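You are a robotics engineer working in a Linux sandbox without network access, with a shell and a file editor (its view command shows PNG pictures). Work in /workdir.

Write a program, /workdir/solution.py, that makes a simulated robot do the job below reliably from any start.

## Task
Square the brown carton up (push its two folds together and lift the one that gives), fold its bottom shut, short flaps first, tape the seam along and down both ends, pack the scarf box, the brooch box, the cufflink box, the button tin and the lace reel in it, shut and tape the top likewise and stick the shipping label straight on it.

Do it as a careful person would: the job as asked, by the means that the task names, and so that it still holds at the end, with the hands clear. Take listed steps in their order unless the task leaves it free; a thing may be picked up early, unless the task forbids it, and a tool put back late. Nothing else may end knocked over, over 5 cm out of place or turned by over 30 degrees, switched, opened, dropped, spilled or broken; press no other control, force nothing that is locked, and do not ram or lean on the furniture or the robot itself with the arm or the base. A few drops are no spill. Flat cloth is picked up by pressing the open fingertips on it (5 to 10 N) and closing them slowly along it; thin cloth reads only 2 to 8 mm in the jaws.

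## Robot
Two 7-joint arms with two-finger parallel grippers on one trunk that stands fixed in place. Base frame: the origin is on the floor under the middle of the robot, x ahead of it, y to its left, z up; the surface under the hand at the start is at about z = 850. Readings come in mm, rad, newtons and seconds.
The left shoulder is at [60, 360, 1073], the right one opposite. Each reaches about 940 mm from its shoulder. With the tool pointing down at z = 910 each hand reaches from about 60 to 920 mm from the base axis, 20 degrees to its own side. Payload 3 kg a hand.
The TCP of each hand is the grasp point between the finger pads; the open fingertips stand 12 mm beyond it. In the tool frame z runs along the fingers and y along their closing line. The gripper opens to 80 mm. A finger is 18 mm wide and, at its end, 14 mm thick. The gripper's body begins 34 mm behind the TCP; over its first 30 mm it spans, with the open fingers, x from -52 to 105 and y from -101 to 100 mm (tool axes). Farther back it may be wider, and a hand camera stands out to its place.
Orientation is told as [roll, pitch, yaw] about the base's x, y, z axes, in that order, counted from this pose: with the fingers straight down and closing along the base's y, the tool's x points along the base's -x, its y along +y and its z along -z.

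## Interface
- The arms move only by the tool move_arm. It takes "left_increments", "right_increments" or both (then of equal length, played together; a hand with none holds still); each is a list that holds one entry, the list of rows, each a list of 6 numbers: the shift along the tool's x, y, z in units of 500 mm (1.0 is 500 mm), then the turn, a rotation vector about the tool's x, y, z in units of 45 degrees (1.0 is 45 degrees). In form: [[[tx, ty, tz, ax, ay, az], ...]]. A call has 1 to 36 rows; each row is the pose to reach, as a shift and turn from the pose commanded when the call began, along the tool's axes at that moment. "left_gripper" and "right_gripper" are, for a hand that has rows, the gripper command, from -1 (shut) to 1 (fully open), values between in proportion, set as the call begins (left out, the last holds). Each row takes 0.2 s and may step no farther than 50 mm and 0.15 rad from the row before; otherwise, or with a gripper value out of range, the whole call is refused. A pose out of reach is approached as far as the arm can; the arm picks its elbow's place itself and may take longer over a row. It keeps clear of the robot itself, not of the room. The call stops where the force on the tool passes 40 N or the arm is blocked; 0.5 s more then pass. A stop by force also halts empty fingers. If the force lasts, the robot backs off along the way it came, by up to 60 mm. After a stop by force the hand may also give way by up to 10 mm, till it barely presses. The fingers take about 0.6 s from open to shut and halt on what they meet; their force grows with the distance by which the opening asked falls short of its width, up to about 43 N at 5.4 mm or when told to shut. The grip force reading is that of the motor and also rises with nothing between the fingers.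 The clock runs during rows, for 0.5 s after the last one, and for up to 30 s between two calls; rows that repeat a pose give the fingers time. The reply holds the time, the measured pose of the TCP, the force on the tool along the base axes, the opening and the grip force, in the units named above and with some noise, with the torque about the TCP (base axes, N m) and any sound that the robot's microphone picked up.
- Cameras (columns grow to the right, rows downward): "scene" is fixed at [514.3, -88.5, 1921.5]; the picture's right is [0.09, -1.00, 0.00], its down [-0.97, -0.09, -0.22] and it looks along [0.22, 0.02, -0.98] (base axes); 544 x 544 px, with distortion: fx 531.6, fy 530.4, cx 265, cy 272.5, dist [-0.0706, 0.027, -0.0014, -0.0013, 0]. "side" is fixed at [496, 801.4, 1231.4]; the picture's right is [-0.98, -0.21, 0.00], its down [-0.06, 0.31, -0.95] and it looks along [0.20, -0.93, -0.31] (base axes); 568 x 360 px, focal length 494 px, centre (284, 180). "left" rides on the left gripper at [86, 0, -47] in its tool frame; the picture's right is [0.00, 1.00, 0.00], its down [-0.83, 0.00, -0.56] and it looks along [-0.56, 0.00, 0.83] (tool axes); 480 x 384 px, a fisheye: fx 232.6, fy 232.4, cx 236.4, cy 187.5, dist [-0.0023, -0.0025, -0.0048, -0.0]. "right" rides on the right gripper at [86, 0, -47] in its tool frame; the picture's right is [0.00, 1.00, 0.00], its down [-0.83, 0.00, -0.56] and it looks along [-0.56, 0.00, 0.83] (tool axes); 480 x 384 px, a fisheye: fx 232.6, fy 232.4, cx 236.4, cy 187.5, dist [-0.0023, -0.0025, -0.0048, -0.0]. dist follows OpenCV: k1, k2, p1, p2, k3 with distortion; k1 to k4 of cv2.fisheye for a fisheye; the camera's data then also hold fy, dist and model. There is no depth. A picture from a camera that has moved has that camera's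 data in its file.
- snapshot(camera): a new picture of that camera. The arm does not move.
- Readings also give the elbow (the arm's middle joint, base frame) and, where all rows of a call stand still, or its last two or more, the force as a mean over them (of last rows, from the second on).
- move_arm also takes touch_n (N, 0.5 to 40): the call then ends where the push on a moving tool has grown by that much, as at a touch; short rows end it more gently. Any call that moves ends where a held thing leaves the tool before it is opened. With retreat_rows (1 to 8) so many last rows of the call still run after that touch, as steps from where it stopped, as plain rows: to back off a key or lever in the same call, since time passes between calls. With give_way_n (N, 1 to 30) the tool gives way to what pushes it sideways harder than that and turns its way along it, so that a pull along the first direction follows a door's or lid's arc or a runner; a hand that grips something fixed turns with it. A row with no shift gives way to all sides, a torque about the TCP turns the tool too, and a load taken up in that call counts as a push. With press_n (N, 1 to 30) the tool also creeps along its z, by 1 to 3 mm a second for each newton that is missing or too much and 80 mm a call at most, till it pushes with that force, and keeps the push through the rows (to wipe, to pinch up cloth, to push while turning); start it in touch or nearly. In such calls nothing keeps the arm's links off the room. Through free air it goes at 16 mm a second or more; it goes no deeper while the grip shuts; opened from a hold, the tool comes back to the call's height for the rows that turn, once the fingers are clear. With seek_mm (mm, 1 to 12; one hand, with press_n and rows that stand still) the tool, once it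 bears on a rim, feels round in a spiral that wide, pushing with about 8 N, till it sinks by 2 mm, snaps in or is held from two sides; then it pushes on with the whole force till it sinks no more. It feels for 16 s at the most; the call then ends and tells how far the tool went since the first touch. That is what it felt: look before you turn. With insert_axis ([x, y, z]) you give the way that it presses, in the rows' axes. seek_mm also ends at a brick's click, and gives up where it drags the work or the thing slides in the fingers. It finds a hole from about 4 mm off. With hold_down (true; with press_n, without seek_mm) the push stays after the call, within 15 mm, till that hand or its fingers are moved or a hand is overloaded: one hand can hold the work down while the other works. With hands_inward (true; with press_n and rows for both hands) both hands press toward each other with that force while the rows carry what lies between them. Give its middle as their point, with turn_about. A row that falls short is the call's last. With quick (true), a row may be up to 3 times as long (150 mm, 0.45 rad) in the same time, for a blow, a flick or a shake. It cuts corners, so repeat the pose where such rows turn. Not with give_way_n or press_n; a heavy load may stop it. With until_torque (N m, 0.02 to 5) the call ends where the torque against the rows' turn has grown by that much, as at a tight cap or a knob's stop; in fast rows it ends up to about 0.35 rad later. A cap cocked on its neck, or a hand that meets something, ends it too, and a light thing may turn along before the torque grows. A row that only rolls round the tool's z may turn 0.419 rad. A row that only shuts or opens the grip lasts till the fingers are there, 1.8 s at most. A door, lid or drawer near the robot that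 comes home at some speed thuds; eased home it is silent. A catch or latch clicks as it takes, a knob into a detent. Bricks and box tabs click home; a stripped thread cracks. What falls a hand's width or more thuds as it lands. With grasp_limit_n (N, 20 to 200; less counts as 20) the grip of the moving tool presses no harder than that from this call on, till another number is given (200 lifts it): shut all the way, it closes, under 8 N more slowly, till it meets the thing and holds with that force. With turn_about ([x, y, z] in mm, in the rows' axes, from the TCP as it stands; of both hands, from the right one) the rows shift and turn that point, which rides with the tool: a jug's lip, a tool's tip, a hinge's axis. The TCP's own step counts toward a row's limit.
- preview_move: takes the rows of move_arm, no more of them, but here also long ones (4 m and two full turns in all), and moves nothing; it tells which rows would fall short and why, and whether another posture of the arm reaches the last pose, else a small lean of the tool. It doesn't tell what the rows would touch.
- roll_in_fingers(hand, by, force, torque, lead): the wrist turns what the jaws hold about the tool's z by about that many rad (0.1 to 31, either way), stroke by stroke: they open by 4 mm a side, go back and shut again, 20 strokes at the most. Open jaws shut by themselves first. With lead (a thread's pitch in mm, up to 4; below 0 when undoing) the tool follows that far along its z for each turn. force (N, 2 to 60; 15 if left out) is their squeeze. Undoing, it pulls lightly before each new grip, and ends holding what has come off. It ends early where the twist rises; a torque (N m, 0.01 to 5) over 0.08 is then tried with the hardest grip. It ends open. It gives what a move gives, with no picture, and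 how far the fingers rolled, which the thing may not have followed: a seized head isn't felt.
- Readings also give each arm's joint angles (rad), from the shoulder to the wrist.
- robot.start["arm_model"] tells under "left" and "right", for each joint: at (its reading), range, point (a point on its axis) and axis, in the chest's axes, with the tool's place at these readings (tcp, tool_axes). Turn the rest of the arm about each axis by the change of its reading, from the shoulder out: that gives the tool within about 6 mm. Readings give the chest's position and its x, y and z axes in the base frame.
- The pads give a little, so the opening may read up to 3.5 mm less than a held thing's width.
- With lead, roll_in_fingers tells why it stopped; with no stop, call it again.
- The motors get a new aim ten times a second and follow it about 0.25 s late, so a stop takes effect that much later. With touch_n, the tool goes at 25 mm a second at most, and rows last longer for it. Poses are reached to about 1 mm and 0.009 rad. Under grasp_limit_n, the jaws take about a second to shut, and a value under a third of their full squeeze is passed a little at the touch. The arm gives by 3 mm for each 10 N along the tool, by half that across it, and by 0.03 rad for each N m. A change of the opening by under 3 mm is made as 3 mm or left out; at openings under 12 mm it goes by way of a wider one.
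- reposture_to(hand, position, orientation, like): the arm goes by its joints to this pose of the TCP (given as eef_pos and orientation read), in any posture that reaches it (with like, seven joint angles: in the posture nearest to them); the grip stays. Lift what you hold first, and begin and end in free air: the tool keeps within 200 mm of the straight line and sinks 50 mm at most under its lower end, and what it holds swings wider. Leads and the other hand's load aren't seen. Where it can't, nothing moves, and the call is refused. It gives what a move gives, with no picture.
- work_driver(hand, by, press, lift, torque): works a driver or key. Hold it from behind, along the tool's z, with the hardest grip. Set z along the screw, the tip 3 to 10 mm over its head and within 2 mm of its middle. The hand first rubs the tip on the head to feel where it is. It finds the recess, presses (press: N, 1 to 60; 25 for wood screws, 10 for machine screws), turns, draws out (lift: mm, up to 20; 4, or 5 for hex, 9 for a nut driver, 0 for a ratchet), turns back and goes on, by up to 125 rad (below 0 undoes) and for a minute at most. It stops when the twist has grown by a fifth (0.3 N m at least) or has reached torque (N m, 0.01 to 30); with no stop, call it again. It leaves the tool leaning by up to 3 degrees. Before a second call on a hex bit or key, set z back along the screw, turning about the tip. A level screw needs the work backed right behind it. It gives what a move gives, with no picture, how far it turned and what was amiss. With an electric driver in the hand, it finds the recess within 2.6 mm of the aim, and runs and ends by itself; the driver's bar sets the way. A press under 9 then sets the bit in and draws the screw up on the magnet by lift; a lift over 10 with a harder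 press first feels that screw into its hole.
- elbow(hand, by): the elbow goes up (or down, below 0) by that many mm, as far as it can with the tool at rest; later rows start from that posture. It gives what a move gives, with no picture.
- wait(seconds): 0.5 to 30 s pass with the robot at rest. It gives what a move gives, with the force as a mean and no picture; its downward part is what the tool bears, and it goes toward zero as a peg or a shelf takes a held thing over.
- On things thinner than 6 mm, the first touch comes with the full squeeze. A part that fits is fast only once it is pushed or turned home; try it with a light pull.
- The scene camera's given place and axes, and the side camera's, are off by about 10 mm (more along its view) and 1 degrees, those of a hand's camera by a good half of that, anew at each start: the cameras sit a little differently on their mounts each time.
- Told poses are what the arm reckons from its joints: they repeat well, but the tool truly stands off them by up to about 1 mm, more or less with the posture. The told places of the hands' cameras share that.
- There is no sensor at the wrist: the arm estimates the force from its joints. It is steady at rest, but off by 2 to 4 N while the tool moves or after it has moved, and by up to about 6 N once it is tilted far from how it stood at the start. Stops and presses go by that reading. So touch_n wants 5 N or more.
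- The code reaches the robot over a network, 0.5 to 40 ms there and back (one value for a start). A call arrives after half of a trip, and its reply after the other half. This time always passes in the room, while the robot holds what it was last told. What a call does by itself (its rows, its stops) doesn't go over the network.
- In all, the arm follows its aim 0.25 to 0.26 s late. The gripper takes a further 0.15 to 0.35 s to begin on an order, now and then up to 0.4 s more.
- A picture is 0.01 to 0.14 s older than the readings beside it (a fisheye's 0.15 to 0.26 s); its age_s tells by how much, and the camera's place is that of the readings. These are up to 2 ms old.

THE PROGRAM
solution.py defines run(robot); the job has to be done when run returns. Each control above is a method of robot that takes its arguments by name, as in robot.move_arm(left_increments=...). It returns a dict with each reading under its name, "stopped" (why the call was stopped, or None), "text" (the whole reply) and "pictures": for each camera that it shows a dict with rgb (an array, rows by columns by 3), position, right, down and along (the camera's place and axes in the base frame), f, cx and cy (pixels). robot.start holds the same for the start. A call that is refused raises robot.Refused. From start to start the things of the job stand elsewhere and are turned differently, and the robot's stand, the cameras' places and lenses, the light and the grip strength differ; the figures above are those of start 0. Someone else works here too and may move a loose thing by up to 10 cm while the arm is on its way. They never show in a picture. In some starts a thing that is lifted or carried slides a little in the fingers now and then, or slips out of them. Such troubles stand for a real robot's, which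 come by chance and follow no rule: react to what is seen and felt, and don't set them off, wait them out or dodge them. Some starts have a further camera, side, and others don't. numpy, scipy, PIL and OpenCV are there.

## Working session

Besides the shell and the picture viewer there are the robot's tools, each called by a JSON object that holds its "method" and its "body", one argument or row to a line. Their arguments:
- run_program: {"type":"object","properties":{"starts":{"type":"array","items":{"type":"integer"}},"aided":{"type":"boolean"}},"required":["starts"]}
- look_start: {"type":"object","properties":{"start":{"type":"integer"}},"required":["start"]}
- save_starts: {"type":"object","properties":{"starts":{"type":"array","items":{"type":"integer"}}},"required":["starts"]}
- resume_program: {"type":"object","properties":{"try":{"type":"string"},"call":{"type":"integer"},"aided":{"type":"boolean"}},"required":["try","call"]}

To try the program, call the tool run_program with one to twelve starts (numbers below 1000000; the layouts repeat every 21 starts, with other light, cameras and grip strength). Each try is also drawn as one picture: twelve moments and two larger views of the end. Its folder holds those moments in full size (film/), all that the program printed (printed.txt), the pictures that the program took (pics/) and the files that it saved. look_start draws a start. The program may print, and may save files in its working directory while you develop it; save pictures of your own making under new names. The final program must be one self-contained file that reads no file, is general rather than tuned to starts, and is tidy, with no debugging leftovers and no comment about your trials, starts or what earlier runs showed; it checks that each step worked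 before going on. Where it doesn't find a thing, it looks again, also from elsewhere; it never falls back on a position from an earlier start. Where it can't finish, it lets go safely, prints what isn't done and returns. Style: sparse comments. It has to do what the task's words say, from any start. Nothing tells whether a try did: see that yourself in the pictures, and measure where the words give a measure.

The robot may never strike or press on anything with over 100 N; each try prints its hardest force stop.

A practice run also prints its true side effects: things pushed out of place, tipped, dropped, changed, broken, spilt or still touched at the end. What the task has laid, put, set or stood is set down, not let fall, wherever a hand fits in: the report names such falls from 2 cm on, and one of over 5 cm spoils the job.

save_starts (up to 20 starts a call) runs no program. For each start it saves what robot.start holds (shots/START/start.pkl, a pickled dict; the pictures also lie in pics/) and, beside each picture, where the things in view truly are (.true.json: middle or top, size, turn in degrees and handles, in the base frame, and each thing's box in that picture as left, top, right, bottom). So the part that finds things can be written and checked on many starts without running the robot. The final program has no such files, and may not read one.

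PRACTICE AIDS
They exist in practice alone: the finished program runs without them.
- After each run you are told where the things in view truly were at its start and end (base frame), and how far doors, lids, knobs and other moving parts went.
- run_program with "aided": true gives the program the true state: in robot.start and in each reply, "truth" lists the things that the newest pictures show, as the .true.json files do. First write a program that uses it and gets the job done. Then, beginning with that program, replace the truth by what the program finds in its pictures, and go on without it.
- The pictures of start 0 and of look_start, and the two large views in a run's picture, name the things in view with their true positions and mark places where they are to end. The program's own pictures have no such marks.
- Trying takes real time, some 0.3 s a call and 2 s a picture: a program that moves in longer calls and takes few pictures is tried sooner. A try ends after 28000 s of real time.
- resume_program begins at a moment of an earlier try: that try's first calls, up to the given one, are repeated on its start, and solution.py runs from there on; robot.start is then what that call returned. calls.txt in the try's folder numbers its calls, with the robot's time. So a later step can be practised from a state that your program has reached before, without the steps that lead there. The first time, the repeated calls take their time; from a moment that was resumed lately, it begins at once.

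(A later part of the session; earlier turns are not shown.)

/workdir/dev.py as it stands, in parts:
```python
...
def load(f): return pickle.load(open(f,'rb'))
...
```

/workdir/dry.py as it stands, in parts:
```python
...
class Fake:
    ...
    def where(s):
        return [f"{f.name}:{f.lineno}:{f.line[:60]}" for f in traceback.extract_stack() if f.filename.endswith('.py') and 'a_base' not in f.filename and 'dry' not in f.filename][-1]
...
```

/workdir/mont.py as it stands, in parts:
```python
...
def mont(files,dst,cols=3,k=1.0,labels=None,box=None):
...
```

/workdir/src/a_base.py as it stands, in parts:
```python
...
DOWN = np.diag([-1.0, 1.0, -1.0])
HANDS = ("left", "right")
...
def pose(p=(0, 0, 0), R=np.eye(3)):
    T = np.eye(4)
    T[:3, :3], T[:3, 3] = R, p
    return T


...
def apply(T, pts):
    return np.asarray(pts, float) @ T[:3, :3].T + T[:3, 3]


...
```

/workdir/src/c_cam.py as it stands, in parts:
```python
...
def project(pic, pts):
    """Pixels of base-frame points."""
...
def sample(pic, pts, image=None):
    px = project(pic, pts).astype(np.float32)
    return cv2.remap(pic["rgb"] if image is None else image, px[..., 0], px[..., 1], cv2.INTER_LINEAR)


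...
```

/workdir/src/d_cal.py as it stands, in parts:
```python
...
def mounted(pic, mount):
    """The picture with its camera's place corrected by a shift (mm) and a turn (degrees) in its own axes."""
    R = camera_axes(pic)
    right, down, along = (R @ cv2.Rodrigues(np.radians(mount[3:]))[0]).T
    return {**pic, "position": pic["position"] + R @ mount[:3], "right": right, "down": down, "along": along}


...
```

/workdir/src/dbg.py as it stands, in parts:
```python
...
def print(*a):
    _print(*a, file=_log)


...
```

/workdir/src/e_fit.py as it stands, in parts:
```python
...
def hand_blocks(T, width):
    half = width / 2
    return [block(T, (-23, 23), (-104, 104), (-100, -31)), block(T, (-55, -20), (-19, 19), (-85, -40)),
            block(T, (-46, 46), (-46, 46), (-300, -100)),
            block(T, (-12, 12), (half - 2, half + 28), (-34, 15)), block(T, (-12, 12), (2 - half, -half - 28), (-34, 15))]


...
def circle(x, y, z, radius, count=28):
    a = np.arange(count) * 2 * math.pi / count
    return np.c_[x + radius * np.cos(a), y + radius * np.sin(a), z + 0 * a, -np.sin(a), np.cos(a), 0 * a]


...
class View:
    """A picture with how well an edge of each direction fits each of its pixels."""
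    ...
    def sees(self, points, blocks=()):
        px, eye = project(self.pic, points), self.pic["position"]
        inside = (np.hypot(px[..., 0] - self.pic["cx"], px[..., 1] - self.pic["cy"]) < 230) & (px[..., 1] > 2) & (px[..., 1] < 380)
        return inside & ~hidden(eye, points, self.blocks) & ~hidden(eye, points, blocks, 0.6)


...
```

```bash
cd /workdir && cat src/m_steps.py src/n_tape.py src/o_pack.py src/p_label.py
```

```text
# The carton, in mm. Its creases lie at the inner faces of the card.
LONG, SHORT, CARD, FLAP = 220.0, 150.0, 3.5, 75.0
WALL, SUNK = 101.4, 4.1
RIM_UP, RIM_DOWN = CARD + WALL, FLAP + WALL
TIP = vec(0, 0, 12)


def leaning(point, out, tilt, camera=1, corner=TIP):
    """A hand leaning towards `out`, its camera on that side (1) or opposite (-1), `corner` at the point."""
    R = aim(-Z * cos(tilt) - out * sin(tilt), camera * (out * cos(tilt) - Z * sin(tilt)))
    return pose(point - R @ corner, R)


def slide_flat(A, now, goal):
    hand = pose(vec(100, 0, 22), aim(-Z, -Y))
    A.go("right", shifted(now @ hand, 40 * Z), grip=80)
    A.go("right", shifted(now @ hand, 12 * Z))
    A.go("right", shifted(now @ hand, -10 * Z), step=4, touch_n=6)
    hand[2, 3] += A.at("right")[2, 3] - (now @ hand)[2, 3] - 3
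    A.go("right", [now @ hand, goal @ hand], step=8, turn=0.03, hold=1)
    A.go("right", shifted(goal @ hand, 60 * Z))


def square_up(A, F):
    o, u = F[:3, 3], F[:3, 0]

    def left(s, h):
        return leaning(o + s * u + h * Z, -u, 7, 1, vec(-9, 0, 12))

    def right(s, h, tilt=20):
        return leaning(o + s * u + h * Z, u, tilt, -1, vec(9, 0, 12))

    A.move(left(-122, 70), right(272, 70), grips={"left": 0, "right": 0})
    A.move(left(-118, 3.3), right(268, 8.2), step=10, hold=1)
    A.move(left(-106, 3.3), right(248, 8.2), step=2, hold=2)
    tell(A, "in")
    A.go("right", [right(98 + 150 * cos(a) + a / 5, 3 + 150 * sin(a)) for a in (6, 12, 20)], step=3)
    tell(A, "20"); tt(A)
    angles = (30, 45, 60, 75, 90, 106)
    lefts = [left(-110 - max(0, 36 - 59 * cos(a) / sin(a)), 12 if a > 70 else 4) for a in angles]
    rights = [right(110 + 146 * cos(a), CARD + 146 * sin(a), min(40, a)) for a in angles]
    A.move(lefts, rights, step=6, turn=0.06, hold=4)
    tell(A, "top"); tt(A)
    A.move(lefts[:1:-1], rights[:1:-1], step=8)
    A.move([left(-115, 12), left(-135, 40), left(-150, 200)], [right(215, 140, 40), right(250, 170, 40), right(280, 240)], step=15)


def stand_up(A, F, shear, B):
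    """Takes the lying tube by its upper bottom flap and stands it with that flap on the left."""
    u, v = F[:3, 0], F[:3, 1]
    hinge = apply(F, vec(SHORT * cos(shear), -WALL / 2, 1.5 * CARD + SHORT * sin(shear)))
    T = pose(hinge - 60 * v, aim(v, -u))
    A.go("left", shifted(A.cmd["left"], vec(-120, 0, 100)), grip=76)
    A.reposture("left", shifted(T, 220 * Z - 70 * v), like=[1.6, 0.7, -0.7, 1.9, -1.8, 0.9, 1.1])
    tell(A, "reposture", ["left"]); say(A)
    A.go("left", [shifted(T, -70 * v), T], step=25, hold=1)
    A.grip("left", 0)
    tell(A, "grip", ["left"]); tt(A); say(A)
    end = B @ pose(vec(0, (SHORT + CARD) / 2, RIM_DOWN + 60), DOWN)
    yaw = math.degrees(rotvec(end[:3, :3] @ (rot(-u, 90) @ T[:3, :3]).T)[2])
    way = [shifted(T, 60 * Z), shifted(T, 120 * Z)]
    for t in np.linspace(0, 1, 9)[1:]:
        R = rot(Z, yaw * t**1.5) @ rot(-u, 90 * min(1, 1.3 * t)) @ T[:3, :3]
        p = T[:3, 3] + t * (end - T)[:3, 3]
        way.append(pose(vec(p[0], p[1], B[2, 3] + np.interp(t, (0, 0.25, 0.7, 1), (270, 330, 310, 265))), R))
    A.go("left", way + [shifted(end, 15 * Z)], step=25, turn=0.11)
    tell(A, "turned", ["left"]); tt(A); say(A)
    A.go("left", end, step=6, hold=1)
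    tell(A, "down", ["left"]); tt(A)


def on_flap(B, rim, out, angle, radius, along=0.0):
    """Point and normal on the outside of the flap on the side `out` (carton axes), folded inwards by the angle."""
    hinge = out * vec(LONG, SHORT, 0) / 2 + (rim - SUNK * abs(out[0])) * Z + along * np.cross(Z, out)
    normal = out * cos(angle) + Z * sin(angle)
    return apply(B, hinge + radius * (Z * cos(angle) - out * sin(angle)) + CARD * normal), B[:3, :3] @ normal


def pushing(B, rim, out, angle, radius, R, along=0.0):
    """Fingertips with axes R rolling on a flap without slip; the jaws are shut if they close across the crease."""
    across = B[:3, :3] @ out @ R
    k = int(abs(across[1]) > abs(across[0]))
    corner = -(9, 14)[k] * np.sign(on_flap(B, rim, out, angle, 0)[1] @ R[:, k])
    point = on_flap(B, rim, out, angle, radius - corner * np.sign(across[k]), along)[0]
    return pose(point - R @ (TIP + corner * np.eye(3)[k]), R)


def flap_grip(B, rim, side, x, angle, shear=90.0, radius=60.0, pitch=0.0):
    hinge = vec(x, SHORT / 2, rim) + (side < 0) * vec(-SHORT * cos(shear), -SHORT * sin(shear), 0)
    return B @ turned(pose(hinge + vec(0, side * CARD / 2, radius), rot(Y, -pitch) @ DOWN), hinge, X, side * angle)


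def by_flaps(A, rim, xs, plan, **options):
    """Moves both hands on their long flaps through (carton frame, left angle, right angle)."""
    A.move(*zip(*[(flap_grip(T, rim, 1, xs[0], a), flap_grip(T, rim, -1, xs[1], b)) for T, a, b in plan]), step=20, turn=0.1, **options)


def splay_top(A, B, goal):
    xs = 0, -70
    take_flaps(A, B, RIM_UP, xs)
    up = shifted(goal, 100 * Z)
    by_flaps(A, RIM_UP, xs, [(B, -15, -15), (shifted(B, 20 * Z), -30, -30), (up, -50, -55), (up, -70, -80), (up, -85, -105)], hold=2)
    chk(A, "splayed"); say(A)
    by_flaps(A, RIM_UP, xs, [(up, -65, -80), (up, -42, -50), (shifted(goal, 10 * Z), -42, -50), (goal, -42, -50)], hold=1)
    chk(A, "down")
    A.grip("left", 40)
    A.go("left", [flap_grip(goal, RIM_UP, 1, 0, -42, radius=105), shifted(flap_grip(goal, RIM_UP, 1, 0, -30, radius=130), 20 * Z)], step=20)
    chk(A, "let go")


def release(A, hand, B, rim, x):
    side = 1 if hand == "left" else -1
    A.grip(hand, 40)
    A.go(hand, flap_grip(B, rim, side, x - 25, -36, radius=105), step=15)


def take_flaps(A, B, rim, xs, shear=90.0):
    grips = [flap_grip(B, rim, side, x, 0, shear) for side, x in zip((1, -1), xs)]
    for hand, side, T in zip(HANDS, (1, -1), grips):
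        A.ready(hand, pose(vec(*(T[:2, 3] + side * 70 * B[:2, 1] - 30 * B[:2, 0]), 1170), T[:3, :3]))
    A.move(*[shifted(T, 45 * Z) for T in grips], grips={"left": 60, "right": 76})
    A.move(*grips, step=15, hold=1)
    A.move(*grips, grips={"left": 0, "right": 0}, hold=3)
    tell(A, "both"); tt(A); say(A)


def set_square(A, B, goal):
    x = -45
    A.grip("left", 50)
    A.go("left", shifted(A.cmd["left"], 50 * Z))
    take_flaps(A, B, RIM_DOWN, (0, x), 54)
    plan = [(-15, 54), (-30, 54)] + [(-30, a) for a in (65, 80, 95, 110, 125, 138)]
    A.move(*zip(*[(flap_grip(B, RIM_DOWN, 1, 0, f), flap_grip(B, RIM_DOWN, -1, x, f, a)) for f, a in plan]), step=12, turn=0.08, hold=3)
    tell(A, "sheared"); tt(A)
    A.go("right", [flap_grip(B, RIM_DOWN, -1, x, -30, a) for a in (125, 110, 100, 90)], step=12)
    tell(A, "square"); tt(A)
    frames = [shifted(B, 6 * Z), shifted(blend(B, goal, 0.5), 6 * Z), shifted(goal, 6 * Z), goal]
    by_flaps(A, RIM_DOWN, (0, x), [(T, -30, -30) for T in frames] + [(goal, a, a) for a in (-45, -58, -68)], hold=3)
    by_flaps(A, RIM_DOWN, (0, x), [(goal, a, a) for a in (-50, -33)])
    release(A, "right", goal, RIM_DOWN, x)


def sideways(B, pitch, lean=0.0):
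    """Axes of the right hand with its jaws along the seam and its camera to the right."""
    return B[:3, :3] @ rot(X, -lean) @ aim(vec(sin(pitch), 0, -cos(pitch)), -Y)


def fold_short(A, B, rim, out):
    radius, first, last, along = (52, -15, 128, 0) if out[0] > 0 else (54, -25, 126, 20)

    def push(angle, lift=0, drawn=0):
        pitch, lean = (np.interp(angle, (10, 65), (28, 6)), np.interp(angle, (60, 110), (0, 8))) if out[0] > 0 else (np.interp(angle, (75, 120), (42, 32)), 0)
        T = pushing(B, rim, out, angle, radius, sideways(B, pitch, lean), along)
        return shifted(T, lift * Z + drawn * B[:3, :3] @ out)

    def caught():
        return A.at("right")[2, 3] - A.cmd["right"][2, 3] > 5

    start = push(first, B[2, 3] + rim + 100 - push(first)[2, 3])
    A.go("right", [shifted(A.cmd["right"], (start - A.cmd["right"])[2, 3] * Z), shifted(start, -40 * B[:3, 1]), start], grip=0)
    A.go("right", push(first), step=15)
    A.go("right", [push(a) for a in (0, 15, 30, 45, 60, 75)], step=5); chk(A, 75)
    # Where the walls are not quite square the flap catches on the rim, and is worked in by drawing it along.
    draws, drawn = iter((4, 8, 12, 16, 10, 4, -2, -8, 0, 8, 16)), 0
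    for angle in (81, 87, 93, 99, 105):
        A.go("right", push(angle, 0, drawn), step=4); chk(A, angle, ["right"])
        while caught():
            drawn = next(draws, None)
            if drawn is None:
                raise Failed("a short flap catches on the rim")
            A.go("right", push(angle, 0, drawn), step=4); chk(A, f"draw {drawn}", ["right"])
    radius -= drawn
    A.go("right", push(last), step=4, hold=1); chk(A, last)
    A.go("right", [push(90), push(65), push(50, 20)], step=8)
    chk(A, "off")


def corner(B, rim, angle):
    return flap_grip(B, rim, 1, -102, angle, pitch=47)


def fold_flaps(A, B, rim):
    ahead, side = B[:3, 0], B[:3, 1]

    def top(x, y, z):
        return apply(B, vec(x, y, rim + z))

    def press(x, z, pitch=0):
        return pose(top(x + middle, -60, z + 12), sideways(B, pitch, 5))

    def push(angle, lift=0):
        return shifted(pushing(B, rim, -Y, angle, 55, sideways(B, 0, -45), 40), lift * Z)

    def astride(angle, lift=0):
        point = on_flap(B, rim, Y, angle, 52, 85)[0] - 23 * side + lift * Z
        return leaning(point, -ahead, 38, corner=vec(9, 0, 12))

    A.go("left", flap_grip(B, rim, 1, 0, -22), turn=0.08)
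    fold_short(A, B, rim, -X)
    A.go("right", [shifted(A.cmd["right"], 40 * Z), pose(top(20, -110, 110), sideways(B, 20))])
    A.go("left", flap_grip(B, rim, 1, 0, -2), turn=0.08)
    A.grip("left", 52)
    A.go("left", [flap_grip(B, rim, 1, -96, -2, pitch=22), corner(B, rim, -2)], step=15)
    A.grip("left", 0); chk(A, "corner"); say(A)
    fold_short(A, B, rim, X)
    middle = 0
    A.go("right", press(-18, 75, 15), grip=80)
    keep(A, "right", "press")
    middle = (inv(B) @ box(A))[0, 3]; print("middle", middle)
    A.go("right", press(-20, 55, 15))
    A.go("right", [press(-12, 42, 15), press(-3, 27, 15)], step=5); chk(A, "near")
    A.go("right", [press(2, 15, 5), press(2, 8)], step=5); chk(A, "both")
    A.go("right", press(1, -5), step=5); chk(A, "pressed")
    A.go("left", [corner(B, rim, 20), corner(B, rim, 42)], turn=0.08); chk(A, 42)
    A.go("right", [press(0, 80), pose(top(30, -150, 100), sideways(B, 0, -15)), shifted(push(-50, 40), -35 * side)], step=25)
    chk(A, "out")
    A.go("right", [shifted(push(-50), -20 * side), push(-50)], step=10); chk(A, -50)
    A.go("right", [push(a) for a in (-30, 0, 25, 50, 75, 93)], step=6, hold=1); chk(A, 93)
    A.go("left", corner(B, rim, 18), turn=0.08)
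    A.grip("left", 46)
    A.go("left", astride(14), step=10); chk(A, "astride")
    A.go("left", [astride(a) for a in (30, 50, 75, 94)], step=6, hold=1); chk(A, 94)
    A.go("right", [push(93, 20), shifted(push(93, 110), -100 * side)], step=20); chk(A, "held")


def retake_top(A, B):
    T = flap_grip(B, RIM_UP, 1, 0, -37)
    A.ready("left", shifted(flap_grip(B, RIM_UP, 1, 0, 0), vec(-40, 150, 160)))
    A.go("left", [flap_grip(B, RIM_UP, 1, 0, -37, radius=130), T], step=25, grip=50)
    A.grip("left", 0, grasp_limit_n=200)
    by_flaps(A, RIM_UP, (0, -70), [(B, -30, -30), (B, -30, -8), (B, -30, -32)])
    release(A, "right", B, RIM_UP, -70)


# The tape gun's frame lies at its middle, x from the handle to the roller, z along the roll's axis.
# It is held with the handle's end resting under the hand's camera, so that its weight can't turn it in the jaws.
DRAG = pose(vec(-48, -16, 23), DOWN)
HANDLE = pose(vec(-48, -16, -1), rot(Y, -20.5) @ DOWN)
ROLLER = vec(139.5, -47, 0)
END = LONG / 2 + CARD


def drag_gun(A, G, goal):
    A.go("right", G @ DRAG, step=15, hold=1)
    A.grip("right", 0)
    A.go("right", shifted(goal @ DRAG, Z), step=10, hold=1)
    A.grip("right", 45)


def take_gun(A, G):
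    aside = shifted(G, vec(-20, 70, 0))
    A.ready("right", pose(vec(*(G @ DRAG)[:2, 3] - (40, -30), 1160), (G @ DRAG)[:3, :3]))
    A.go("right", shifted(G @ DRAG, 47 * Z), grip=45)
    drag_gun(A, G, aside)
    A.go("right", [shifted(aside @ HANDLE, 12 * Z), aside @ HANDLE], step=5, turn=0.08, hold=1)
    A.grip("right", 0); chk(A, "gripped", ["right"]); gun_truth(A)
    A.go("right", shifted(aside @ HANDLE, 30 * Z), step=8); gun_truth(A)
    return aside


def put_gun(A, G):
    aside = shifted(G, vec(-20, 70, 0))
    here, over = A.cmd["right"], shifted(aside @ HANDLE, 120 * Z)
    A.go("right", [shifted(blend(here, over, 0.5), vec(0, -40, 70)), over, shifted(aside @ HANDLE, 15 * Z)], step=30, turn=0.11); gun_truth(A)
    A.go("right", aside @ HANDLE, step=4, hold=1); chk(A, "down", ["right"]); gun_truth(A)
    A.grip("right", 45)
    A.go("right", shifted(aside @ HANDLE, 15 * Z), step=8)
    drag_gun(A, aside, G)
    A.go("right", shifted(G @ DRAG, 100 * Z), step=20); chk(A, "back", ["right"]); gun_truth(A)


def rolling(B, x, z, slope):
    """The hand that holds the roller at x, z of the carton, the gun's handle raised by the slope."""
    R = np.column_stack([X * cos(slope) - Z * sin(slope), X * sin(slope) + Z * cos(slope), -Y])
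    return B @ pose(vec(x, 0, z) - R @ ROLLER, R) @ HANDLE


def roller_at(A, B):
    return apply(inv(B) @ A.at("right") @ inv(HANDLE), ROLLER)


def tape_seam(A, B, top, low=35):
    ahead, side = B[:3, 0], B[:3, 1]

    def aside(z):
        return leaning(apply(B, vec(-10, 64, top + z)), side, 38, corner=vec(9, 0, 12))

    here, over = A.cmd["right"], rolling(B, END + 40, top + 40, 80)
    A.go("right", [shifted(here, vec(-60, 0, 200)), shifted(blend(here, over, 0.5), vec(-40, -60, 150)), shifted(over, vec(-30, -80, 0)), over], step=25, turn=0.1)
    A.go("left", shifted(A.cmd["left"], -3.5 * Z), step=4)
    A.go("right", rolling(B, END + 30, top - 54, 85), step=15); rl(A, B, top, "free")
    A.go("right", rolling(B, END + 5, top - 54, 85), step=4, hold=1); rl(A, B, top, "wall")
    wall = roller_at(A, B)[0] - 10.5
    A.go("right", rolling(B, wall, top - 54, 85), step=4); rl(A, B, top, "wall")
    A.go("right", rolling(B, wall, top - 30, 85), step=4); rl(A, B, top, "up")
    A.go("right", rolling(B, wall, top - 3, 82), step=4); rl(A, B, top, "up")
    A.go("right", [rolling(B, wall - 1, top + 5, 78), rolling(B, wall - 7, top + 8.5, 74)], step=3); rl(A, B, top, "edge")
    A.go("right", rolling(B, 25, top + 8.5, 65), step=7); rl(A, B, top, "mid")
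    here = A.cmd["left"]
    upright = leaning(apply(B, vec(-115, 130, top + 35)), unit(side / 2 - ahead), 22)
    A.go("left", [shifted(here, 20 * Z - 20 * ahead), shifted(here, 30 * Z - 30 * ahead + 60 * side), upright,
                  shifted(aside(30), 50 * side), aside(20)], step=20, grip=80)
    A.go("left", aside(-7), step=5); rl(A, B, top, "aside")
    A.go("right", [rolling(B, -40, top + 8, 58), rolling(B, 8 - END, top + 7, low + 11)], step=7); rl(A, B, top, "end")
    A.go("right", [rolling(B, -END - 8, top + 8, low + 6), rolling(B, -END - 14, top, low + 2), rolling(B, -END - 13, top - 8, low)], step=4); rl(A, B, top, "edge")
    A.go("right", rolling(B, -END - 6, top - 8, low), step=3, hold=1); rl(A, B, top, "wall")
    wall = roller_at(A, B)[0] + 8
    A.go("right", [rolling(B, wall, top - 8, low), rolling(B, wall, top - 30, low)], step=4); rl(A, B, top, "down")
    A.go("right", rolling(B, wall, top - 54, low), step=4, hold=1); rl(A, B, top, "down")
    A.go("right", [rolling(B, wall - 20, top - 56, low), shifted(rolling(B, wall - 55, top - 20, 45), -80 * side)], step=10); rl(A, B, top, "off")
    A.go("right", shifted(rolling(B, -END - 50, top + 60, 60), -200 * side), step=25)
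    A.go("left", aside(60), step=15)


def pinch(P, clear):
    """Both hands with their fingertips at the long walls, on the y axis of the frame P."""
    return [P @ pose(out * (SHORT / 2 + CARD + clear) - 9 * X - R @ vec(9, 0, 12), R)
            for out in (Y, -Y) for R in [aim(-out * cos(15) + X * sin(15), -X)]]


def quarter_turn(A, first, last, corners):
    """Rolls the pinched carton by 90 degrees, its corners (in the pinch frame) clear of the table."""
    A.move(*pinch(first, -5), step=4, hold=1); chk(A, "pinch")
    way = []
    for t in np.linspace(0, 1, 11):
        P = blend(first, last, t)
        way.append(shifted(P, (apply(first, corners)[:, 2].min() + 15 - apply(P, corners)[:, 2].min()) * Z))
    A.move(*zip(*[pinch(P, -5) for P in way]), step=15, turn=0.1); chk(A, "turned")
    A.move(*pinch(last, -5), step=5, hold=1); chk(A, "down"); say(A)
    A.move(*pinch(last, 15), step=7)


def turn_over(A, B, goal):
    tall = RIM_DOWN + CARD
    corners = np.array([(x, 0, z) for x in (-END, END) for z in (-tall / 2, tall / 2)])
    stands = [B @ pose(tall / 2 * Z), goal @ pose(END * Z, rot(Y, 90)), goal @ pose(tall / 2 * Z, rot(Y, 180))]
    holds = [pose(vec(-30, 0, 50)), pose(vec(-35, 0, 12), rot(Y, -90))]
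    first = stands[0] @ holds[0]
    over = pinch(shifted(first, 90 * Z), 50)
    for hand, T in zip(HANDS, over):
        A.ready(hand, shifted(T, vec(-40, 0, 1170 - T[2, 3])))
    A.move(*zip(over, pinch(first, 15)), step=25, grips={"left": 20, "right": 20}); chk(A, "near"); say(A)
    for i, hold in enumerate(holds):
        if i:
            A.move(*zip(*[pinch(blend(stands[1] @ holds[0], stands[1] @ hold, t), 15) for t in (0.25, 0.5, 0.75, 1)]), turn=0.12)
        quarter_turn(A, stands[i] @ hold, stands[i + 1] @ hold, apply(inv(hold), corners))
    A.move(*pinch(shifted(stands[2] @ holds[1], 170 * Z), 70), step=25); chk(A, "off")


# The hand only fits into the carton's middle, so the things are stacked there:
# size, place across the carton, height of what it rests on, lean of the hand, grip off the middle, gap at release.
THINGS = {
    "scarf box": ((110, 50, 28), -14, 3.5, 29.5, 12, 12),
    "brooch box": ((50, 45, 26), -43, 31.5, 31, -4, 4),
    "cufflink box": ((55, 40, 30), 14, 31.5, 13, 12, 9),
    "button tin": ((52, 52, 30), -43, 57.5, 26, 0, 3),
    "lace reel": ((52, 52, 30), 14, 61.5, 5, 0, 3),
}


def heading(T):
    return math.degrees(math.atan2(T[1, 0], T[0, 0]))


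def wound(T):
    """How far the left wrist is turned from the middle of its range."""
    return wrap(heading(T) - 120)


def swing(start, goal, count=4):
    """Poses from start to goal whose camera does not pass the end of the wrist's range."""
    yaw = wound(goal) - wound(start)
    unwound = pose(goal[:3, 3], rot(Z, -yaw) @ goal[:3, :3])
    way = [(blend(start, unwound, t), t) for t in np.linspace(0, 1, count + 1)[1:]]
    return [pose(T[:3, 3], rot(Z, yaw * t) @ T[:3, :3]) for T, t in way]


def holding(name):
    """The hand in the frame of a thing, which lies at the middle of its top, x along its length."""
    size, _, _, lean, off, _ = THINGS[name]
    return leaning(vec(off, 0, -16 - 3 * (size[0] == size[1])), -X, lean, -1)


def reach_for(A, name, T):
    """Of the ways to grip a thing, one that the arm reaches well."""
    size = THINGS[name][0]
    turns = range(0, 360, 90 if size[0] == size[1] else 180)
    for roll in (0, 6, 12, 20, 28):
        options = []
        for turn in turns:
            grip = T @ pose(R=rot(Z, turn)) @ holding(name)
            along = T[:3, :3] @ rot(Z, turn) @ X
            grip = turned(grip, grip[:3, 3], along, -roll * np.sign(along[1]))
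            q, miss = A.chain["left"].solve(shifted(grip, 40 * Z), (0, 0.6, 0, 1.6, 0, 1.2, math.radians(wound(grip) - 50)), 0.25, held=[0])
            if miss < 1:
                options.append((abs(wound(grip) - 100) - 1500 * min(q[3], 0.85), len(options), grip))
        if options:
            return min(options)[2]
    raise Failed(f"the {name} is out of reach")


def pack(A, B, name, T):
    size, y, base, _, _, drop = THINGS[name]
    home = vec(630, 220, B[2, 3] + 225)
    grip = reach_for(A, name, T)
    back, out = pose(home, A.cmd["left"][:3, :3]), pose(home, grip[:3, :3])
    A.go("left", [back, *swing(back, out), shifted(grip, 45 * Z)], grip=size[1] + 22)
    A.go("left", grip, step=15, hold=1); chk(A, name, ["left"])
    A.grip("left", 0, grasp_limit_n=20); tell(A, "grip", ["left"]); say(A)
    place = B @ pose(vec(0, y, base + size[2] + drop), rot(Z, -90)) @ holding(name)
    above = shifted(place, (home[2] - place[2, 3]) * Z)
    A.go("left", [shifted(grip, 60 * Z), out, *swing(out, pose(home, place[:3, :3])), above])
    A.go("left", shifted(place, 25 * Z), step=20); chk(A, "in")
    A.go("left", place, step=6, hold=1); chk(A, "down"); say(A)
    A.grip("left", size[1] + 14)
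    A.go("left", [shifted(place, 30 * Z), above], step=20); chk(A, "out", ["left"])


def label_grip(L, pitch):
    """The right hand with its fingertips on the near end of a label, whose frame has x along its length."""
    R = aim(vec(cos(pitch), 0, -sin(pitch)), -Y)
    return L @ pose(vec(-39, 10, 0) - R @ TIP, R)
```

```bash
cd /workdir && cat src/dbg.py dev.py build.sh last.sh t12.py exp/e32.py; cat src/b_kin.py
```

```text
import pickle, time
np.set_printoptions(precision=1, suppress=True, linewidth=200)
_n = [0]
_log = open("log.txt", "w", buffering=1)
_print = print


def print(*a):
    _print(*a, file=_log)


def cam_pose(target, dist, az, el, roll=0):
    d = vec(math.cos(math.radians(el))*math.cos(math.radians(az)), math.cos(math.radians(el))*math.sin(math.radians(az)), -math.sin(math.radians(el)))
    c = target - d*dist
    h = vec(math.cos(math.radians(az)), math.sin(math.radians(az)), 0)
    side = rot(d, roll) @ np.cross(Z, h)
    z = rot(side, 34.1) @ d
    R = aim(z, rot(side, 90) @ z)
    return pose(c - R @ vec(86, 0, -47), R)


def keep(A, camera, name=None):
    r = A.robot.snapshot(camera=camera)
    pic = r["pictures"][camera]
    _n[0] += 1
    name = f"p{_n[0]:02d}_{name or camera}"
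    A.truth = r.get("truth")
    pickle.dump({"pic": pic, "truth": r.get("truth"), "state": {k: v for k, v in A.last.items() if k != "pictures"}}, open(name + ".pkl", "wb"))
    cv2.imwrite(name + ".png", pic["rgb"][:, :, ::-1])
    return pic


def truth(A):
    return {t["name"].replace("brown carton", "c").replace("bottom", "b").replace("top", "t").replace(" flap", ""): t for t in (A.last.get("truth") or [])}


def tell(A, tag="", hands=HANDS):
    s = f"[{tag}] t={A.last['clock']:.1f}" + (f" STOP={A.last['stopped'][11:70]}" if A.last['stopped'] else "")
    for h in hands:
        d = A.at(h)[:3, 3] - A.cmd[h][:3, 3]
        s += f" | {h[0]} {A.at(h)[:3, 3].round().astype(int)} e{np.linalg.norm(d):.1f}/{gap(A.at(h), A.cmd[h])[1]:.2f} F{A.force(h)} w{A.width(h):.1f}"
    for line in A.last["text"].split("\n"):
        if not line.startswith(("stops so far", "clock", "left_", "right_", "chest", "right joints", "left joints", "stopped")): s += " // " + line
    print(s)


def say(A):
    print(A.joints("left"), A.joints("right"))


def gun_truth(A):
    H = HANDLE @ inv(A.at("right"))
    for t in A.last.get("truth") or []:
        if "tape" in t["name"]: print("    gun", t["centre"], t["yaw"], t["tilt"], "in hand", apply(H, t["centre"]), apply(H, t["handles"][0]), "grip", A.last["right_grasp_force"])


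def true_front(A):
    """Front wall frame (u, v, w) and shear angle."""
    T = truth(A)
    W = [v["now"] if "back" not in k else 180 - v["now"] for k, v in T.items() if k.endswith("wall") and "now" in v]
    a = W[0] if W else 90.0
    e = vec(math.cos(math.radians(a)), 0, math.sin(math.radians(a))); n = vec(e[2], 0, -e[0]); h = vec(0, 0, 1.75)
    M, P = [], []
    def add(k, f, m):
        if k in T and f in T[k]: M.append(m); P.append(T[k][f])
    add("c", "centre", vec(0, 0, 0)); add("c inside", "top", vec(0, -44, 76.75))
    add("c right wall", "pivot", 110*X + h); add("c back wall", "pivot", 110*X + h + 150*e); add("c left wall", "pivot", -110*X + h + 150*e)
    for s, k in ((1, "t"), (-1, "b")):
        add("c front " + k, "pivot", s*50.7*Y); add("c back " + k, "pivot", s*50.7*Y + 2*h + 150*e)
        add("c right " + k, "pivot", s*46.6*Y + 110*X + h + 75*e + 1.75*n); add("c left " + k, "pivot", s*46.6*Y - 110*X + h + 75*e - 1.75*n)
    if len(M) < 3: return None, a
    M, P = np.array(M), np.array(P, float)
    R = Rotation.align_vectors(P - P.mean(0), M - M.mean(0))[0].as_matrix()
    return pose(P.mean(0) - R @ M.mean(0), R), a


def true_box(A):
    F, a = true_front(A)
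    if F is None: return None
    return pose(apply(F, vec(75*math.cos(math.radians(a)), 0, 1.75 + 75*math.sin(math.radians(a)))), F[:3, :3] @ np.column_stack([X, -Z, Y]))


def tt(A, tag=""):
    T = truth(A); B = true_box(A)
    s = f"      {tag} wall={true_front(A)[1]:.0f}"
    for e in "bt":
        s += f" {e}[" + " ".join(f"{n[0].upper()}{T[f'c {n} {e}']['now']:.0f}" if f"c {n} {e}" in T else "-" for n in ("left", "right", "front", "back")) + "]"
    if B is not None: s += f" at {B[:3,3]} yaw {math.degrees(math.atan2(B[1,0],B[0,0])):.1f} v{(B[:3,2]*100).round().astype(int)}"
    print(s)


def see(A, cam="scene"):
    keep(A, cam); A.last = A.robot.wait(seconds=0.5); tt(A, "see")


def box(A):
    T = true_box(A)
    yaw = wrap(math.degrees(math.atan2(T[1, 0], T[0, 0])), 180)
    return pose(vec(*T[:2, 3], 850), rot(Z, yaw))


def flat(A):
    F0 = true_front(A)[0]
    return pose(vec(*F0[:2, 3], 850), rot(Z, math.degrees(math.atan2(F0[1, 0], F0[0, 0]))))


def run(robot):
    if "arm_model" not in robot.start:
        robot.start["arm_model"] = MODEL
    A = Arms(robot)
    try:
        main(A)
    except (Failed, robot.Refused) as e:
        import traceback
        print("FAILED", [f"{f.name}:{f.lineno}" for f in traceback.extract_tb(e.__traceback__)][1:-1], str(e)[:400])
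        tell(A, "fail"); print(A.joints("left"), A.joints("right"))
        see(A)


def chk(A, tag, hands=HANDS):
    tell(A, tag, hands); tt(A)
    if A.last["stopped"]: raise Failed("stop")


def rl(A, B, top, tag):
    p = roller_at(A, B) - vec(0, 0, top)
    b = true_box(A)
    b = np.zeros((4, 4)) if b is None else inv(B) @ b
    print(tag, "roller", p, "F", A.force("right") @ B[:3, :3], "L", A.force("left") @ B[:3, :3], "box", b[:3, 3], [l for l in A.last["text"].split("\n") if "heard" in l or "leant" in l])
    if A.last["stopped"]: raise Failed("stop")
import glob,pickle,json,sys
for _f in sorted(glob.glob('/workdir/src/[a-z]_*.py')): exec(compile(open(_f).read(),_f,'exec'))
np.set_printoptions(precision=2, suppress=True, linewidth=200)
def start(i): return pickle.load(open(f'/workdir/shots/{i}/start.pkl','rb'))
def true(i):
    T={}
    for f in glob.glob(f'/workdir/shots/{i}/pics/*.true.json'):
        for t in json.load(open(f))['things']: T[t['name']]=t
    return T
S0=start(0)
CH={h:Chain(S0,h) for h in HANDS}
def load(f): return pickle.load(open(f,'rb'))
def iks(h,T,n=30,seed=0):
    rng=np.random.default_rng(seed);c=CH[h];out=[]
    for k in range(n):
        q0=c.zero if k==0 else rng.uniform(c.low,c.high)
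        q,e=c.solve(T,q0,rounds=100)
        if e<1: out.append(q)
    return out
def pk(f): return load(f)['pic']
def tri(obs):
    A=np.zeros((3,3));b=np.zeros(3);L=[]
    for pic,px in obs:
        d=rays(pic,np.array(px,float));M=np.eye(3)-np.outer(d,d);A+=M;b+=M@pic['position'];L.append((M,pic['position']))
    p=np.linalg.solve(A,b)
    return p,[round(float(np.linalg.norm(M@(p-c))),1) for M,c in L]
def gridded(pic,T,xs,ys,k=4,step=10):
    X_=np.arange(xs[0],xs[1],1/k);Y_=np.arange(ys[1],ys[0],-1/k)
    im=plan_view(pic,T,X_,Y_)[:,:,::-1].copy()
    ov=im.copy()
    for x in range(int(np.ceil(xs[0]/step)*step),xs[1],step):
        c=int((x-xs[0])*k);cv2.line(ov,(c,0),(c,im.shape[0]),(255,255,0),1)
    for y in range(int(np.ceil(ys[0]/step)*step),ys[1],step):
        c=int((ys[1]-y)*k);cv2.line(ov,(0,c),(im.shape[1],c),(255,255,0),1)
    im=cv2.addWeighted(im,.75,ov,.25,0)
    for x in range(int(np.ceil(xs[0]/step/2)*step*2),xs[1],step*2): cv2.putText(im,str(x),(int((x-xs[0])*k)-12,im.shape[0]-4),0,.4,(0,255,255),1)
    for y in range(int(np.ceil(ys[0]/step/2)*step*2),ys[1],step*2): cv2.putText(im,str(y),(0,int((ys[1]-y)*k)+4),0,.4,(0,255,255),1)
    return im
from mont import mont
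for _c in CH.values(): _c.low[3]=0.47
def track(h,path,q,margin=0.05):
    out=[];worst=0
    for T in path:
        q,e=CH[h].solve(T,q,margin);out.append(q);worst=max(worst,e)
    return np.array(out),worst
def dense(way,step=25,turn=0.15):
    out=[way[0]]
    for a,b in zip(way,way[1:]):
        d,t=gap(a,b);n=max(1,int(max(d/step,t/turn))+1);out+=[blend(a,b,(k+1)/n) for k in range(n)]
    return out
def elbow(h,q): return CH[h].forward(q)[1][3]
def families(h,way,n=40,zmin=1200):
    P=dense(way);res=[]
    for q in iks(h,P[0],n):
        Q,w=track(h,P,q)
        ez=min(elbow(h,x)[2] for x in Q[::4])
        if ez<zmin: continue
        m=np.minimum(Q-CH[h].low,CH[h].high-Q).min(0)
        res.append((w>1,-m.min(),w,Q[0],Q[-1],m.argmin()+1,elbow(h,Q[0])))
    res.sort(key=lambda r:r[:2])
    for r in res[:4]: print(h,'miss %.0f margin %.2f j%d'%(r[2],-r[1],r[5]),r[3],r[4],r[6].round())
def best(h,way,n=12,zmin=1050,q0=None):
    P=dense(way);res=[]
    for q in (iks(h,P[0],n) if q0 is None else [np.array(q0,float)]):
        Q,w=track(h,P,q)
        ez=min(elbow(h,x)[2] for x in Q[::4])
        if ez<zmin and q0 is None: continue
        m=np.minimum(Q-CH[h].low,CH[h].high-Q).min(0)
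        res.append((w>1,-m.min(),w,Q[0],Q[-1],m.argmin()+1,np.abs(np.diff(Q,axis=0)).max()))
    res.sort(key=lambda r:r[:2])
    if not res: return 'none'
    r=res[0];return 'miss %3.0f margin %.2f j%d maxdq %.2f '%(r[2],-r[1],r[5],r[6])+str(r[3].round(1))+str(r[4].round(1))
#!/bin/bash
cd /workdir; cat src/[a-z]_*.py src/dbg.py src/z_model.txt "$@" > solution.py; python3 -m py_compile solution.py
#!/bin/bash
# prints the newest run's log, each truth line joined to the line before
d=$(ls -d /workdir/runs/* | tail -1); echo $d
python3 - "$d/log.txt" "${1:-200}" <<'P'
import sys,re
out=[]
for l in open(sys.argv[1]):
    l=l.rstrip()
    l=re.sub(r'\[ +','[',re.sub(r' +',' ',l)) if not l.startswith('      ') else '\0'+re.sub(r'\[ +','[',re.sub(r' +',' ',l)).replace(' v[0 0 100]','').replace(' v[0 0 -100]','').replace(' b[- - - -]','').replace(' t[- - - -]','')
    if l[0:1]=='\0' and out: out[-1]+=' ::'+l[1:]
    else: out.append(l.strip('\0'))
for l in out: print(l[:int(sys.argv[2])])
P
exec(open('dev.py').read())
import os
def handpose(st,h): return pose(st[h+"_eef_pos"],Rotation.from_euler("xyz",st[h+"_orientation"]).as_matrix()@DOWN)
M={}
for d in sorted(glob.glob('runs/063_*')):
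    for h in HANDS:
        fs=sorted(glob.glob(f'{d}/p*_{h}.pkl')); pics=[pk(f) for f in fs]; H=[handpose(load(f)['state'],h) for f in fs]
        m,n=calibrate(pics,H[-1]); M[d,h]=m
        subs=np.array([calibrate(pics[:k]+pics[k+1:],H[-1])[0] for k in range(4)])
        print(d[-7:],h,m,n,'max dev',np.abs(subs-m).max(0))
pickle.dump(M,open('mounts.pkl','wb'))


SURVEY = {"left": vec(720, 170, TABLE), "right": vec(730, -270, TABLE)}
VIEWS = ((380, 0, 66), (340, -50, 56), (270, -10, 50), (340, 45, 58), (300, 5, 68))


def main(A):
    for h in HANDS:
        A.ready(h, viewing(SURVEY[h], *VIEWS[0]))
    for v in VIEWS:
        A.move(*[viewing(SURVEY[h], *v) for h in HANDS], grips={"left": 80, "right": 80}, hold=2)
        tell(A, v); say(A)
        for h in HANDS:
            keep(A, h)


class Chain:
    """Kinematics of one arm in the base frame."""

    def __init__(self, start, hand):
        model = start["arm_model"][hand]
        chest = pose(start["chest position"], np.array(start["chest axes"]).T)
        self.zero = np.array(model["at"])
        self.low, self.high = np.array(model["range"]).T
        self.low[3] = max(self.low[3], 0.47)
        self.points = apply(chest, model["point"])
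        self.axes = np.array([chest[:3, :3] @ unit(a) for a in model["axis"]])
        axes = Rotation.from_matrix(np.array(model["tool_axes"]).T).as_matrix()
        self.tool = chest @ pose(model["tcp"], axes)

    def forward(self, q):
        T, points, axes = np.eye(4), [], []
        for p, a, angle in zip(self.points, self.axes, q - self.zero):
            points.append(apply(T, p))
            axes.append(T[:3, :3] @ a)
            R = cv2.Rodrigues(a * angle)[0]
            T = T @ pose(p - R @ p, R)
        return T @ self.tool, np.array(points), np.array(axes)

    def solve(self, goal, q, margin=0.05, rounds=60, held=()):
        """Joint angles near q for a pose, and how far (mm) they miss it."""
        q = np.array(q, float)
        low, high = self.low + margin, self.high - margin
        for _ in range(rounds):
            T, points, axes = self.forward(q)
            error = np.r_[goal[:3, 3] - T[:3, 3], 300 * cv2.Rodrigues(goal[:3, :3] @ T[:3, :3].T)[0].ravel()]
            miss = np.linalg.norm(error)
            if miss < 0.3:
                break
            J = np.vstack([np.cross(axes, T[:3, 3] - points).T, 300 * axes.T])
            J[:, list(held)] = 0
            for _ in range(2):
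                dq = J.T @ np.linalg.solve(J @ J.T + 100 * np.eye(6), error)
                J[:, ((q <= low) & (dq < 0)) | ((q >= high) & (dq > 0))] = 0
            q = np.clip(q + dq * min(1, 0.3 / (np.abs(dq).max() + 1e-9)), low, high)
        return q, miss

    def elbow_out(self, goal):
        tries = [self.solve(goal, (0, 0.3, 0.3, 1.8, 0, 1.2, roll), held=[0]) for roll in (-0.8, -2.8, 1.2)]
        return min(tries, key=lambda t: round(t[1] / 5))[0]
```

```bash
cd /workdir && cat mont.py && ls runs/063_start1 && python3 mont.py v/a.png 5 0.8 runs/063_start1/p*_left.png runs/063_start1/p*_right.png && cat shots/1/pics/000_scene.true.json | head -c 2500
```

```text
import cv2,numpy as np,sys
def mont(files,dst,cols=3,k=1.0,labels=None,box=None):
    ims=[]
    for i,f in enumerate(files):
        im=cv2.imread(f) if isinstance(f,str) else f.copy()
        if box: im=im[box[1]:box[3],box[0]:box[2]]
        im=cv2.resize(im,None,fx=k,fy=k,interpolation=cv2.INTER_CUBIC if k>1 else cv2.INTER_AREA)
        cv2.putText(im,str(labels[i]) if labels else (f.split('/')[-1] if isinstance(f,str) else str(i)),(4,16),0,0.55,(0,255,255),2)
        ims.append(im)
    H=max(i.shape[0] for i in ims);W=max(i.shape[1] for i in ims)
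    rows=(len(ims)+cols-1)//cols
    out=np.zeros((rows*H,cols*W,3),np.uint8)
    for n,i in enumerate(ims): out[n//cols*H:n//cols*H+i.shape[0],n%cols*W:n%cols*W+i.shape[1]]=i
    cv2.imwrite(dst,out)
if __name__=='__main__':
    mont(sys.argv[4:],sys.argv[1],int(sys.argv[2]),float(sys.argv[3]))
calls.txt
film
film.png
log.txt
p01_left.pkl
p01_left.png
p02_right.pkl
p02_right.png
p03_left.pkl
p03_left.png
p04_right.pkl
p04_right.png
p05_left.pkl
p05_left.png
p06_right.pkl
p06_right.png
p07_left.pkl
p07_left.png
p08_right.pkl
p08_right.png
p09_left.pkl
p09_left.png
p10_right.pkl
p10_right.png
pics
printed.txt
solution.py
{"time_s": 0.0, "things": [{"name": "brown carton", "centre": [735.0, -85.0, 852.0], "size": [220.0, 101.0, 4.0], "yaw": -106.0, "tilt": 0, "foot_top_z": [850.0, 853.0]}, {"name": "scarf box", "centre": [646.0, 304.0, 872.0], "size": [110.0, 50.0, 28.0], "yaw": 36.0, "tilt": 0, "foot_top_z": [858.0, 886.0]}, {"name": "brown carton inside", "top": [692.0, -73.0, 928.0], "size": [208.0, 138.0], "yaw": -106.0}, {"name": "brooch box", "centre": [657.0, 207.0, 871.0], "size": [50.0, 45.0, 26.0], "yaw": 36.0, "tilt": 0, "foot_top_z": [858.0, 884.0]}, {"name": "cufflink box", "centre": [735.0, 264.0, 873.0], "size": [55.0, 40.0, 30.0], "yaw": 36.0, "tilt": 0, "foot_top_z": [858.0, 888.0]}, {"name": "button tin", "centre": [706.0, 140.0, 873.0], "size": [52.0, 52.0, 30.0], "yaw": 36.0, "tilt": 0, "foot_top_z": [858.0, 888.0], "box": [212, 300, 240, 329]}, {"name": "lace reel", "centre": [784.0, 197.0, 873.0], "size": [52.0, 52.0, 30.0], "yaw": 36.0, "tilt": 0, "foot_top_z": [858.0, 888.0], "box": [166, 282, 195, 308]}, {"name": "shipping label", "centre": [871.0, -428.0, 925.0], "size": [76.0, 114.0, 0.0], "yaw": -84.0, "tilt": 0, "foot_top_z": [924.0, 926.0], "box":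 [389, 77, 429, 121]}, {"name": "brown carton back bottom flap", "centre": [608.0, -204.0, 861.0], "handles": [[570.0, -230.0, 861.0]], "moves": "turns", "axis": [-0.28, -0.96, 0.0], "pivot": [645.0, -215.0, 861.0], "now": 0.0, "shut_open": [90.0, 0.0], "box": [346, 239, 461, 301]}, {"name": "brown carton back wall", "centre": [693.0, -229.0, 861.0], "moves": "turns", "axis": [-0.96, 0.28, 0.0], "pivot": [663.0, -335.0, 859.0], "now": 178.0, "shut_open": [90.0, 0.0], "box": [328, 194, 442, 266]}, {"name": "brown carton right bottom flap", "centre": [602.0, -239.0, 854.0], "handles": [[580.0, -208.0, 854.0]], "moves": "turns", "axis": [0.28, 0.96, -0.03], "pivot": [639.0, -250.0, 854.0], "now": -0.0, "shut_open": [90.0, 0.0]}, {"name": "brown carton right wall", "centre": [684.0, -263.0, 854.0], "moves": "turns", "axis": [-0.96, 0.28, 0.0], "pivot": [705.0, -191.0, 853.0], "now": 2.0, "shut_open": [90.0, 0.0]}, {"name": "brown carton front bottom flap", "centre": [650.0, -60.0, 852.0], "handles": [[631.0, -18.0, 852.0]], "moves": "turns", "axis": [0.28, 0.96, 0.0], "pivot": [687.0, -71.0, 852.0], "now": 0.0, "shut_open": [90.0, 0.0], "box": [273, 266, 389, 322]}, {"name": "brown carton back top flap", "centre": [779.0, -254.0, 861.0], "handles": [[807.0, -262.0, 861.0]], "moves": "turns", "axis": [0.28,
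```

View /workdir/v/a.png

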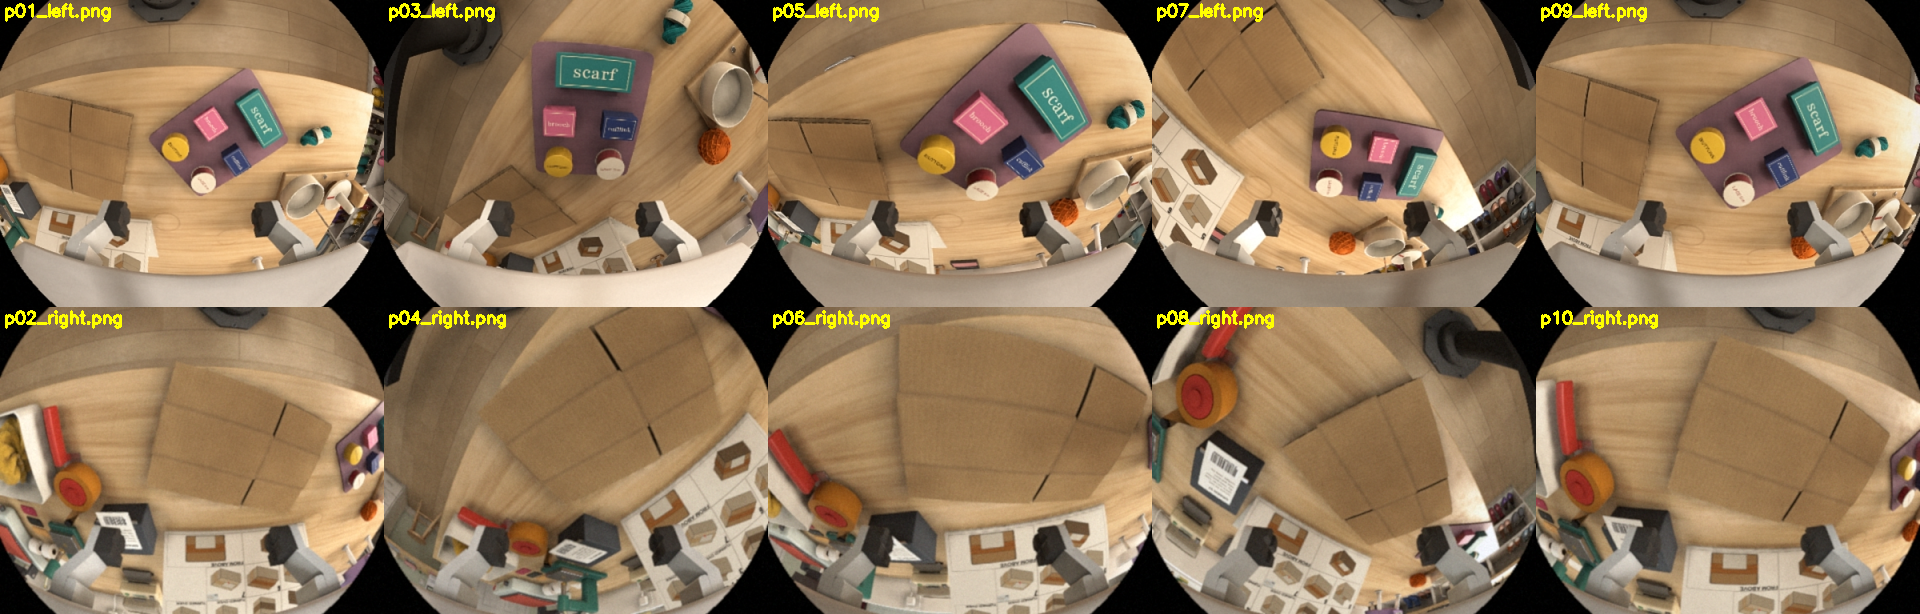

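```bash
cd /workdir && cat >> dev.py <<'E'
def handpose(st,h): return pose(st[h+"_eef_pos"],Rotation.from_euler("xyz",st[h+"_orientation"]).as_matrix()@DOWN)
def view_of(f,mount=None):
    d=load(f);st=d['state']
    blocks=[b for h in HANDS for b in hand_blocks(handpose(st,h),st[h+'_grip_width'])]
    v=View(mounted(d['pic'],mount) if mount is not None else d['pic'],blocks); v.file=f; v.truth=d['truth']; v.state=st
    return v
def survey_views(d):
    M=load('/workdir/mounts.pkl')
    return {h:[view_of(f,M[d,h]) for f in sorted(glob.glob(f'{d}/p*_{h}.pkl'))[:5]] for h in HANDS}
def drawn(v,T,edges,blocks=(),k=2,colour=(0,255,0),im=None):
    if im is None: im=cv2.resize(v.pic['rgb'][:,:,::-1],None,fx=k,fy=k,interpolation=cv2.INTER_CUBIC)
    P=apply(T,edges[:,:3]);ok=v.sees(P,[(T@F,h) for F,h in blocks])
    for p in project(v.pic,P[ok]): cv2.circle(im,tuple(int(round((c+.5)*k*16-8)) for c in p),16,colour,-1,cv2.LINE_AA,4)
    return im
E
cat > t13.py <<'E'
exec(open('dev.py').read())
import time
ims=[]
for d in sorted(glob.glob('runs/063_*')):
    t=time.process_time();V=survey_views(d);vs=V['left']+V['right'];print(time.process_time()-t)
    gx,gy=np.meshgrid(np.arange(1060,440,-2.),np.arange(560,-660,-2.),indexing='ij')
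    P=np.stack([gx,gy,0*gx+856],-1)
    st=np.array([np.where(v.sees(P)[...,None],sample(v.pic,P),np.nan) for v in vs])
    print(time.process_time()-t)
    ims.append(np.nan_to_num(np.nanmedian(st,0)).astype(np.uint8)[:,:,::-1].copy())
mont(ims,'v/a.png',3,1)
E
python3 t13.py 2>&1 | grep -v Warn
```

```text
0.36642981200000013
2.759183222
0.26294783099999997
2.50519877
0.23592151000000072
2.4096209769999994
0.24167007299999987
2.3961678959999997
0.2387241220000007
2.447239978999999
0.24342889399999912
2.3712523149999996
```

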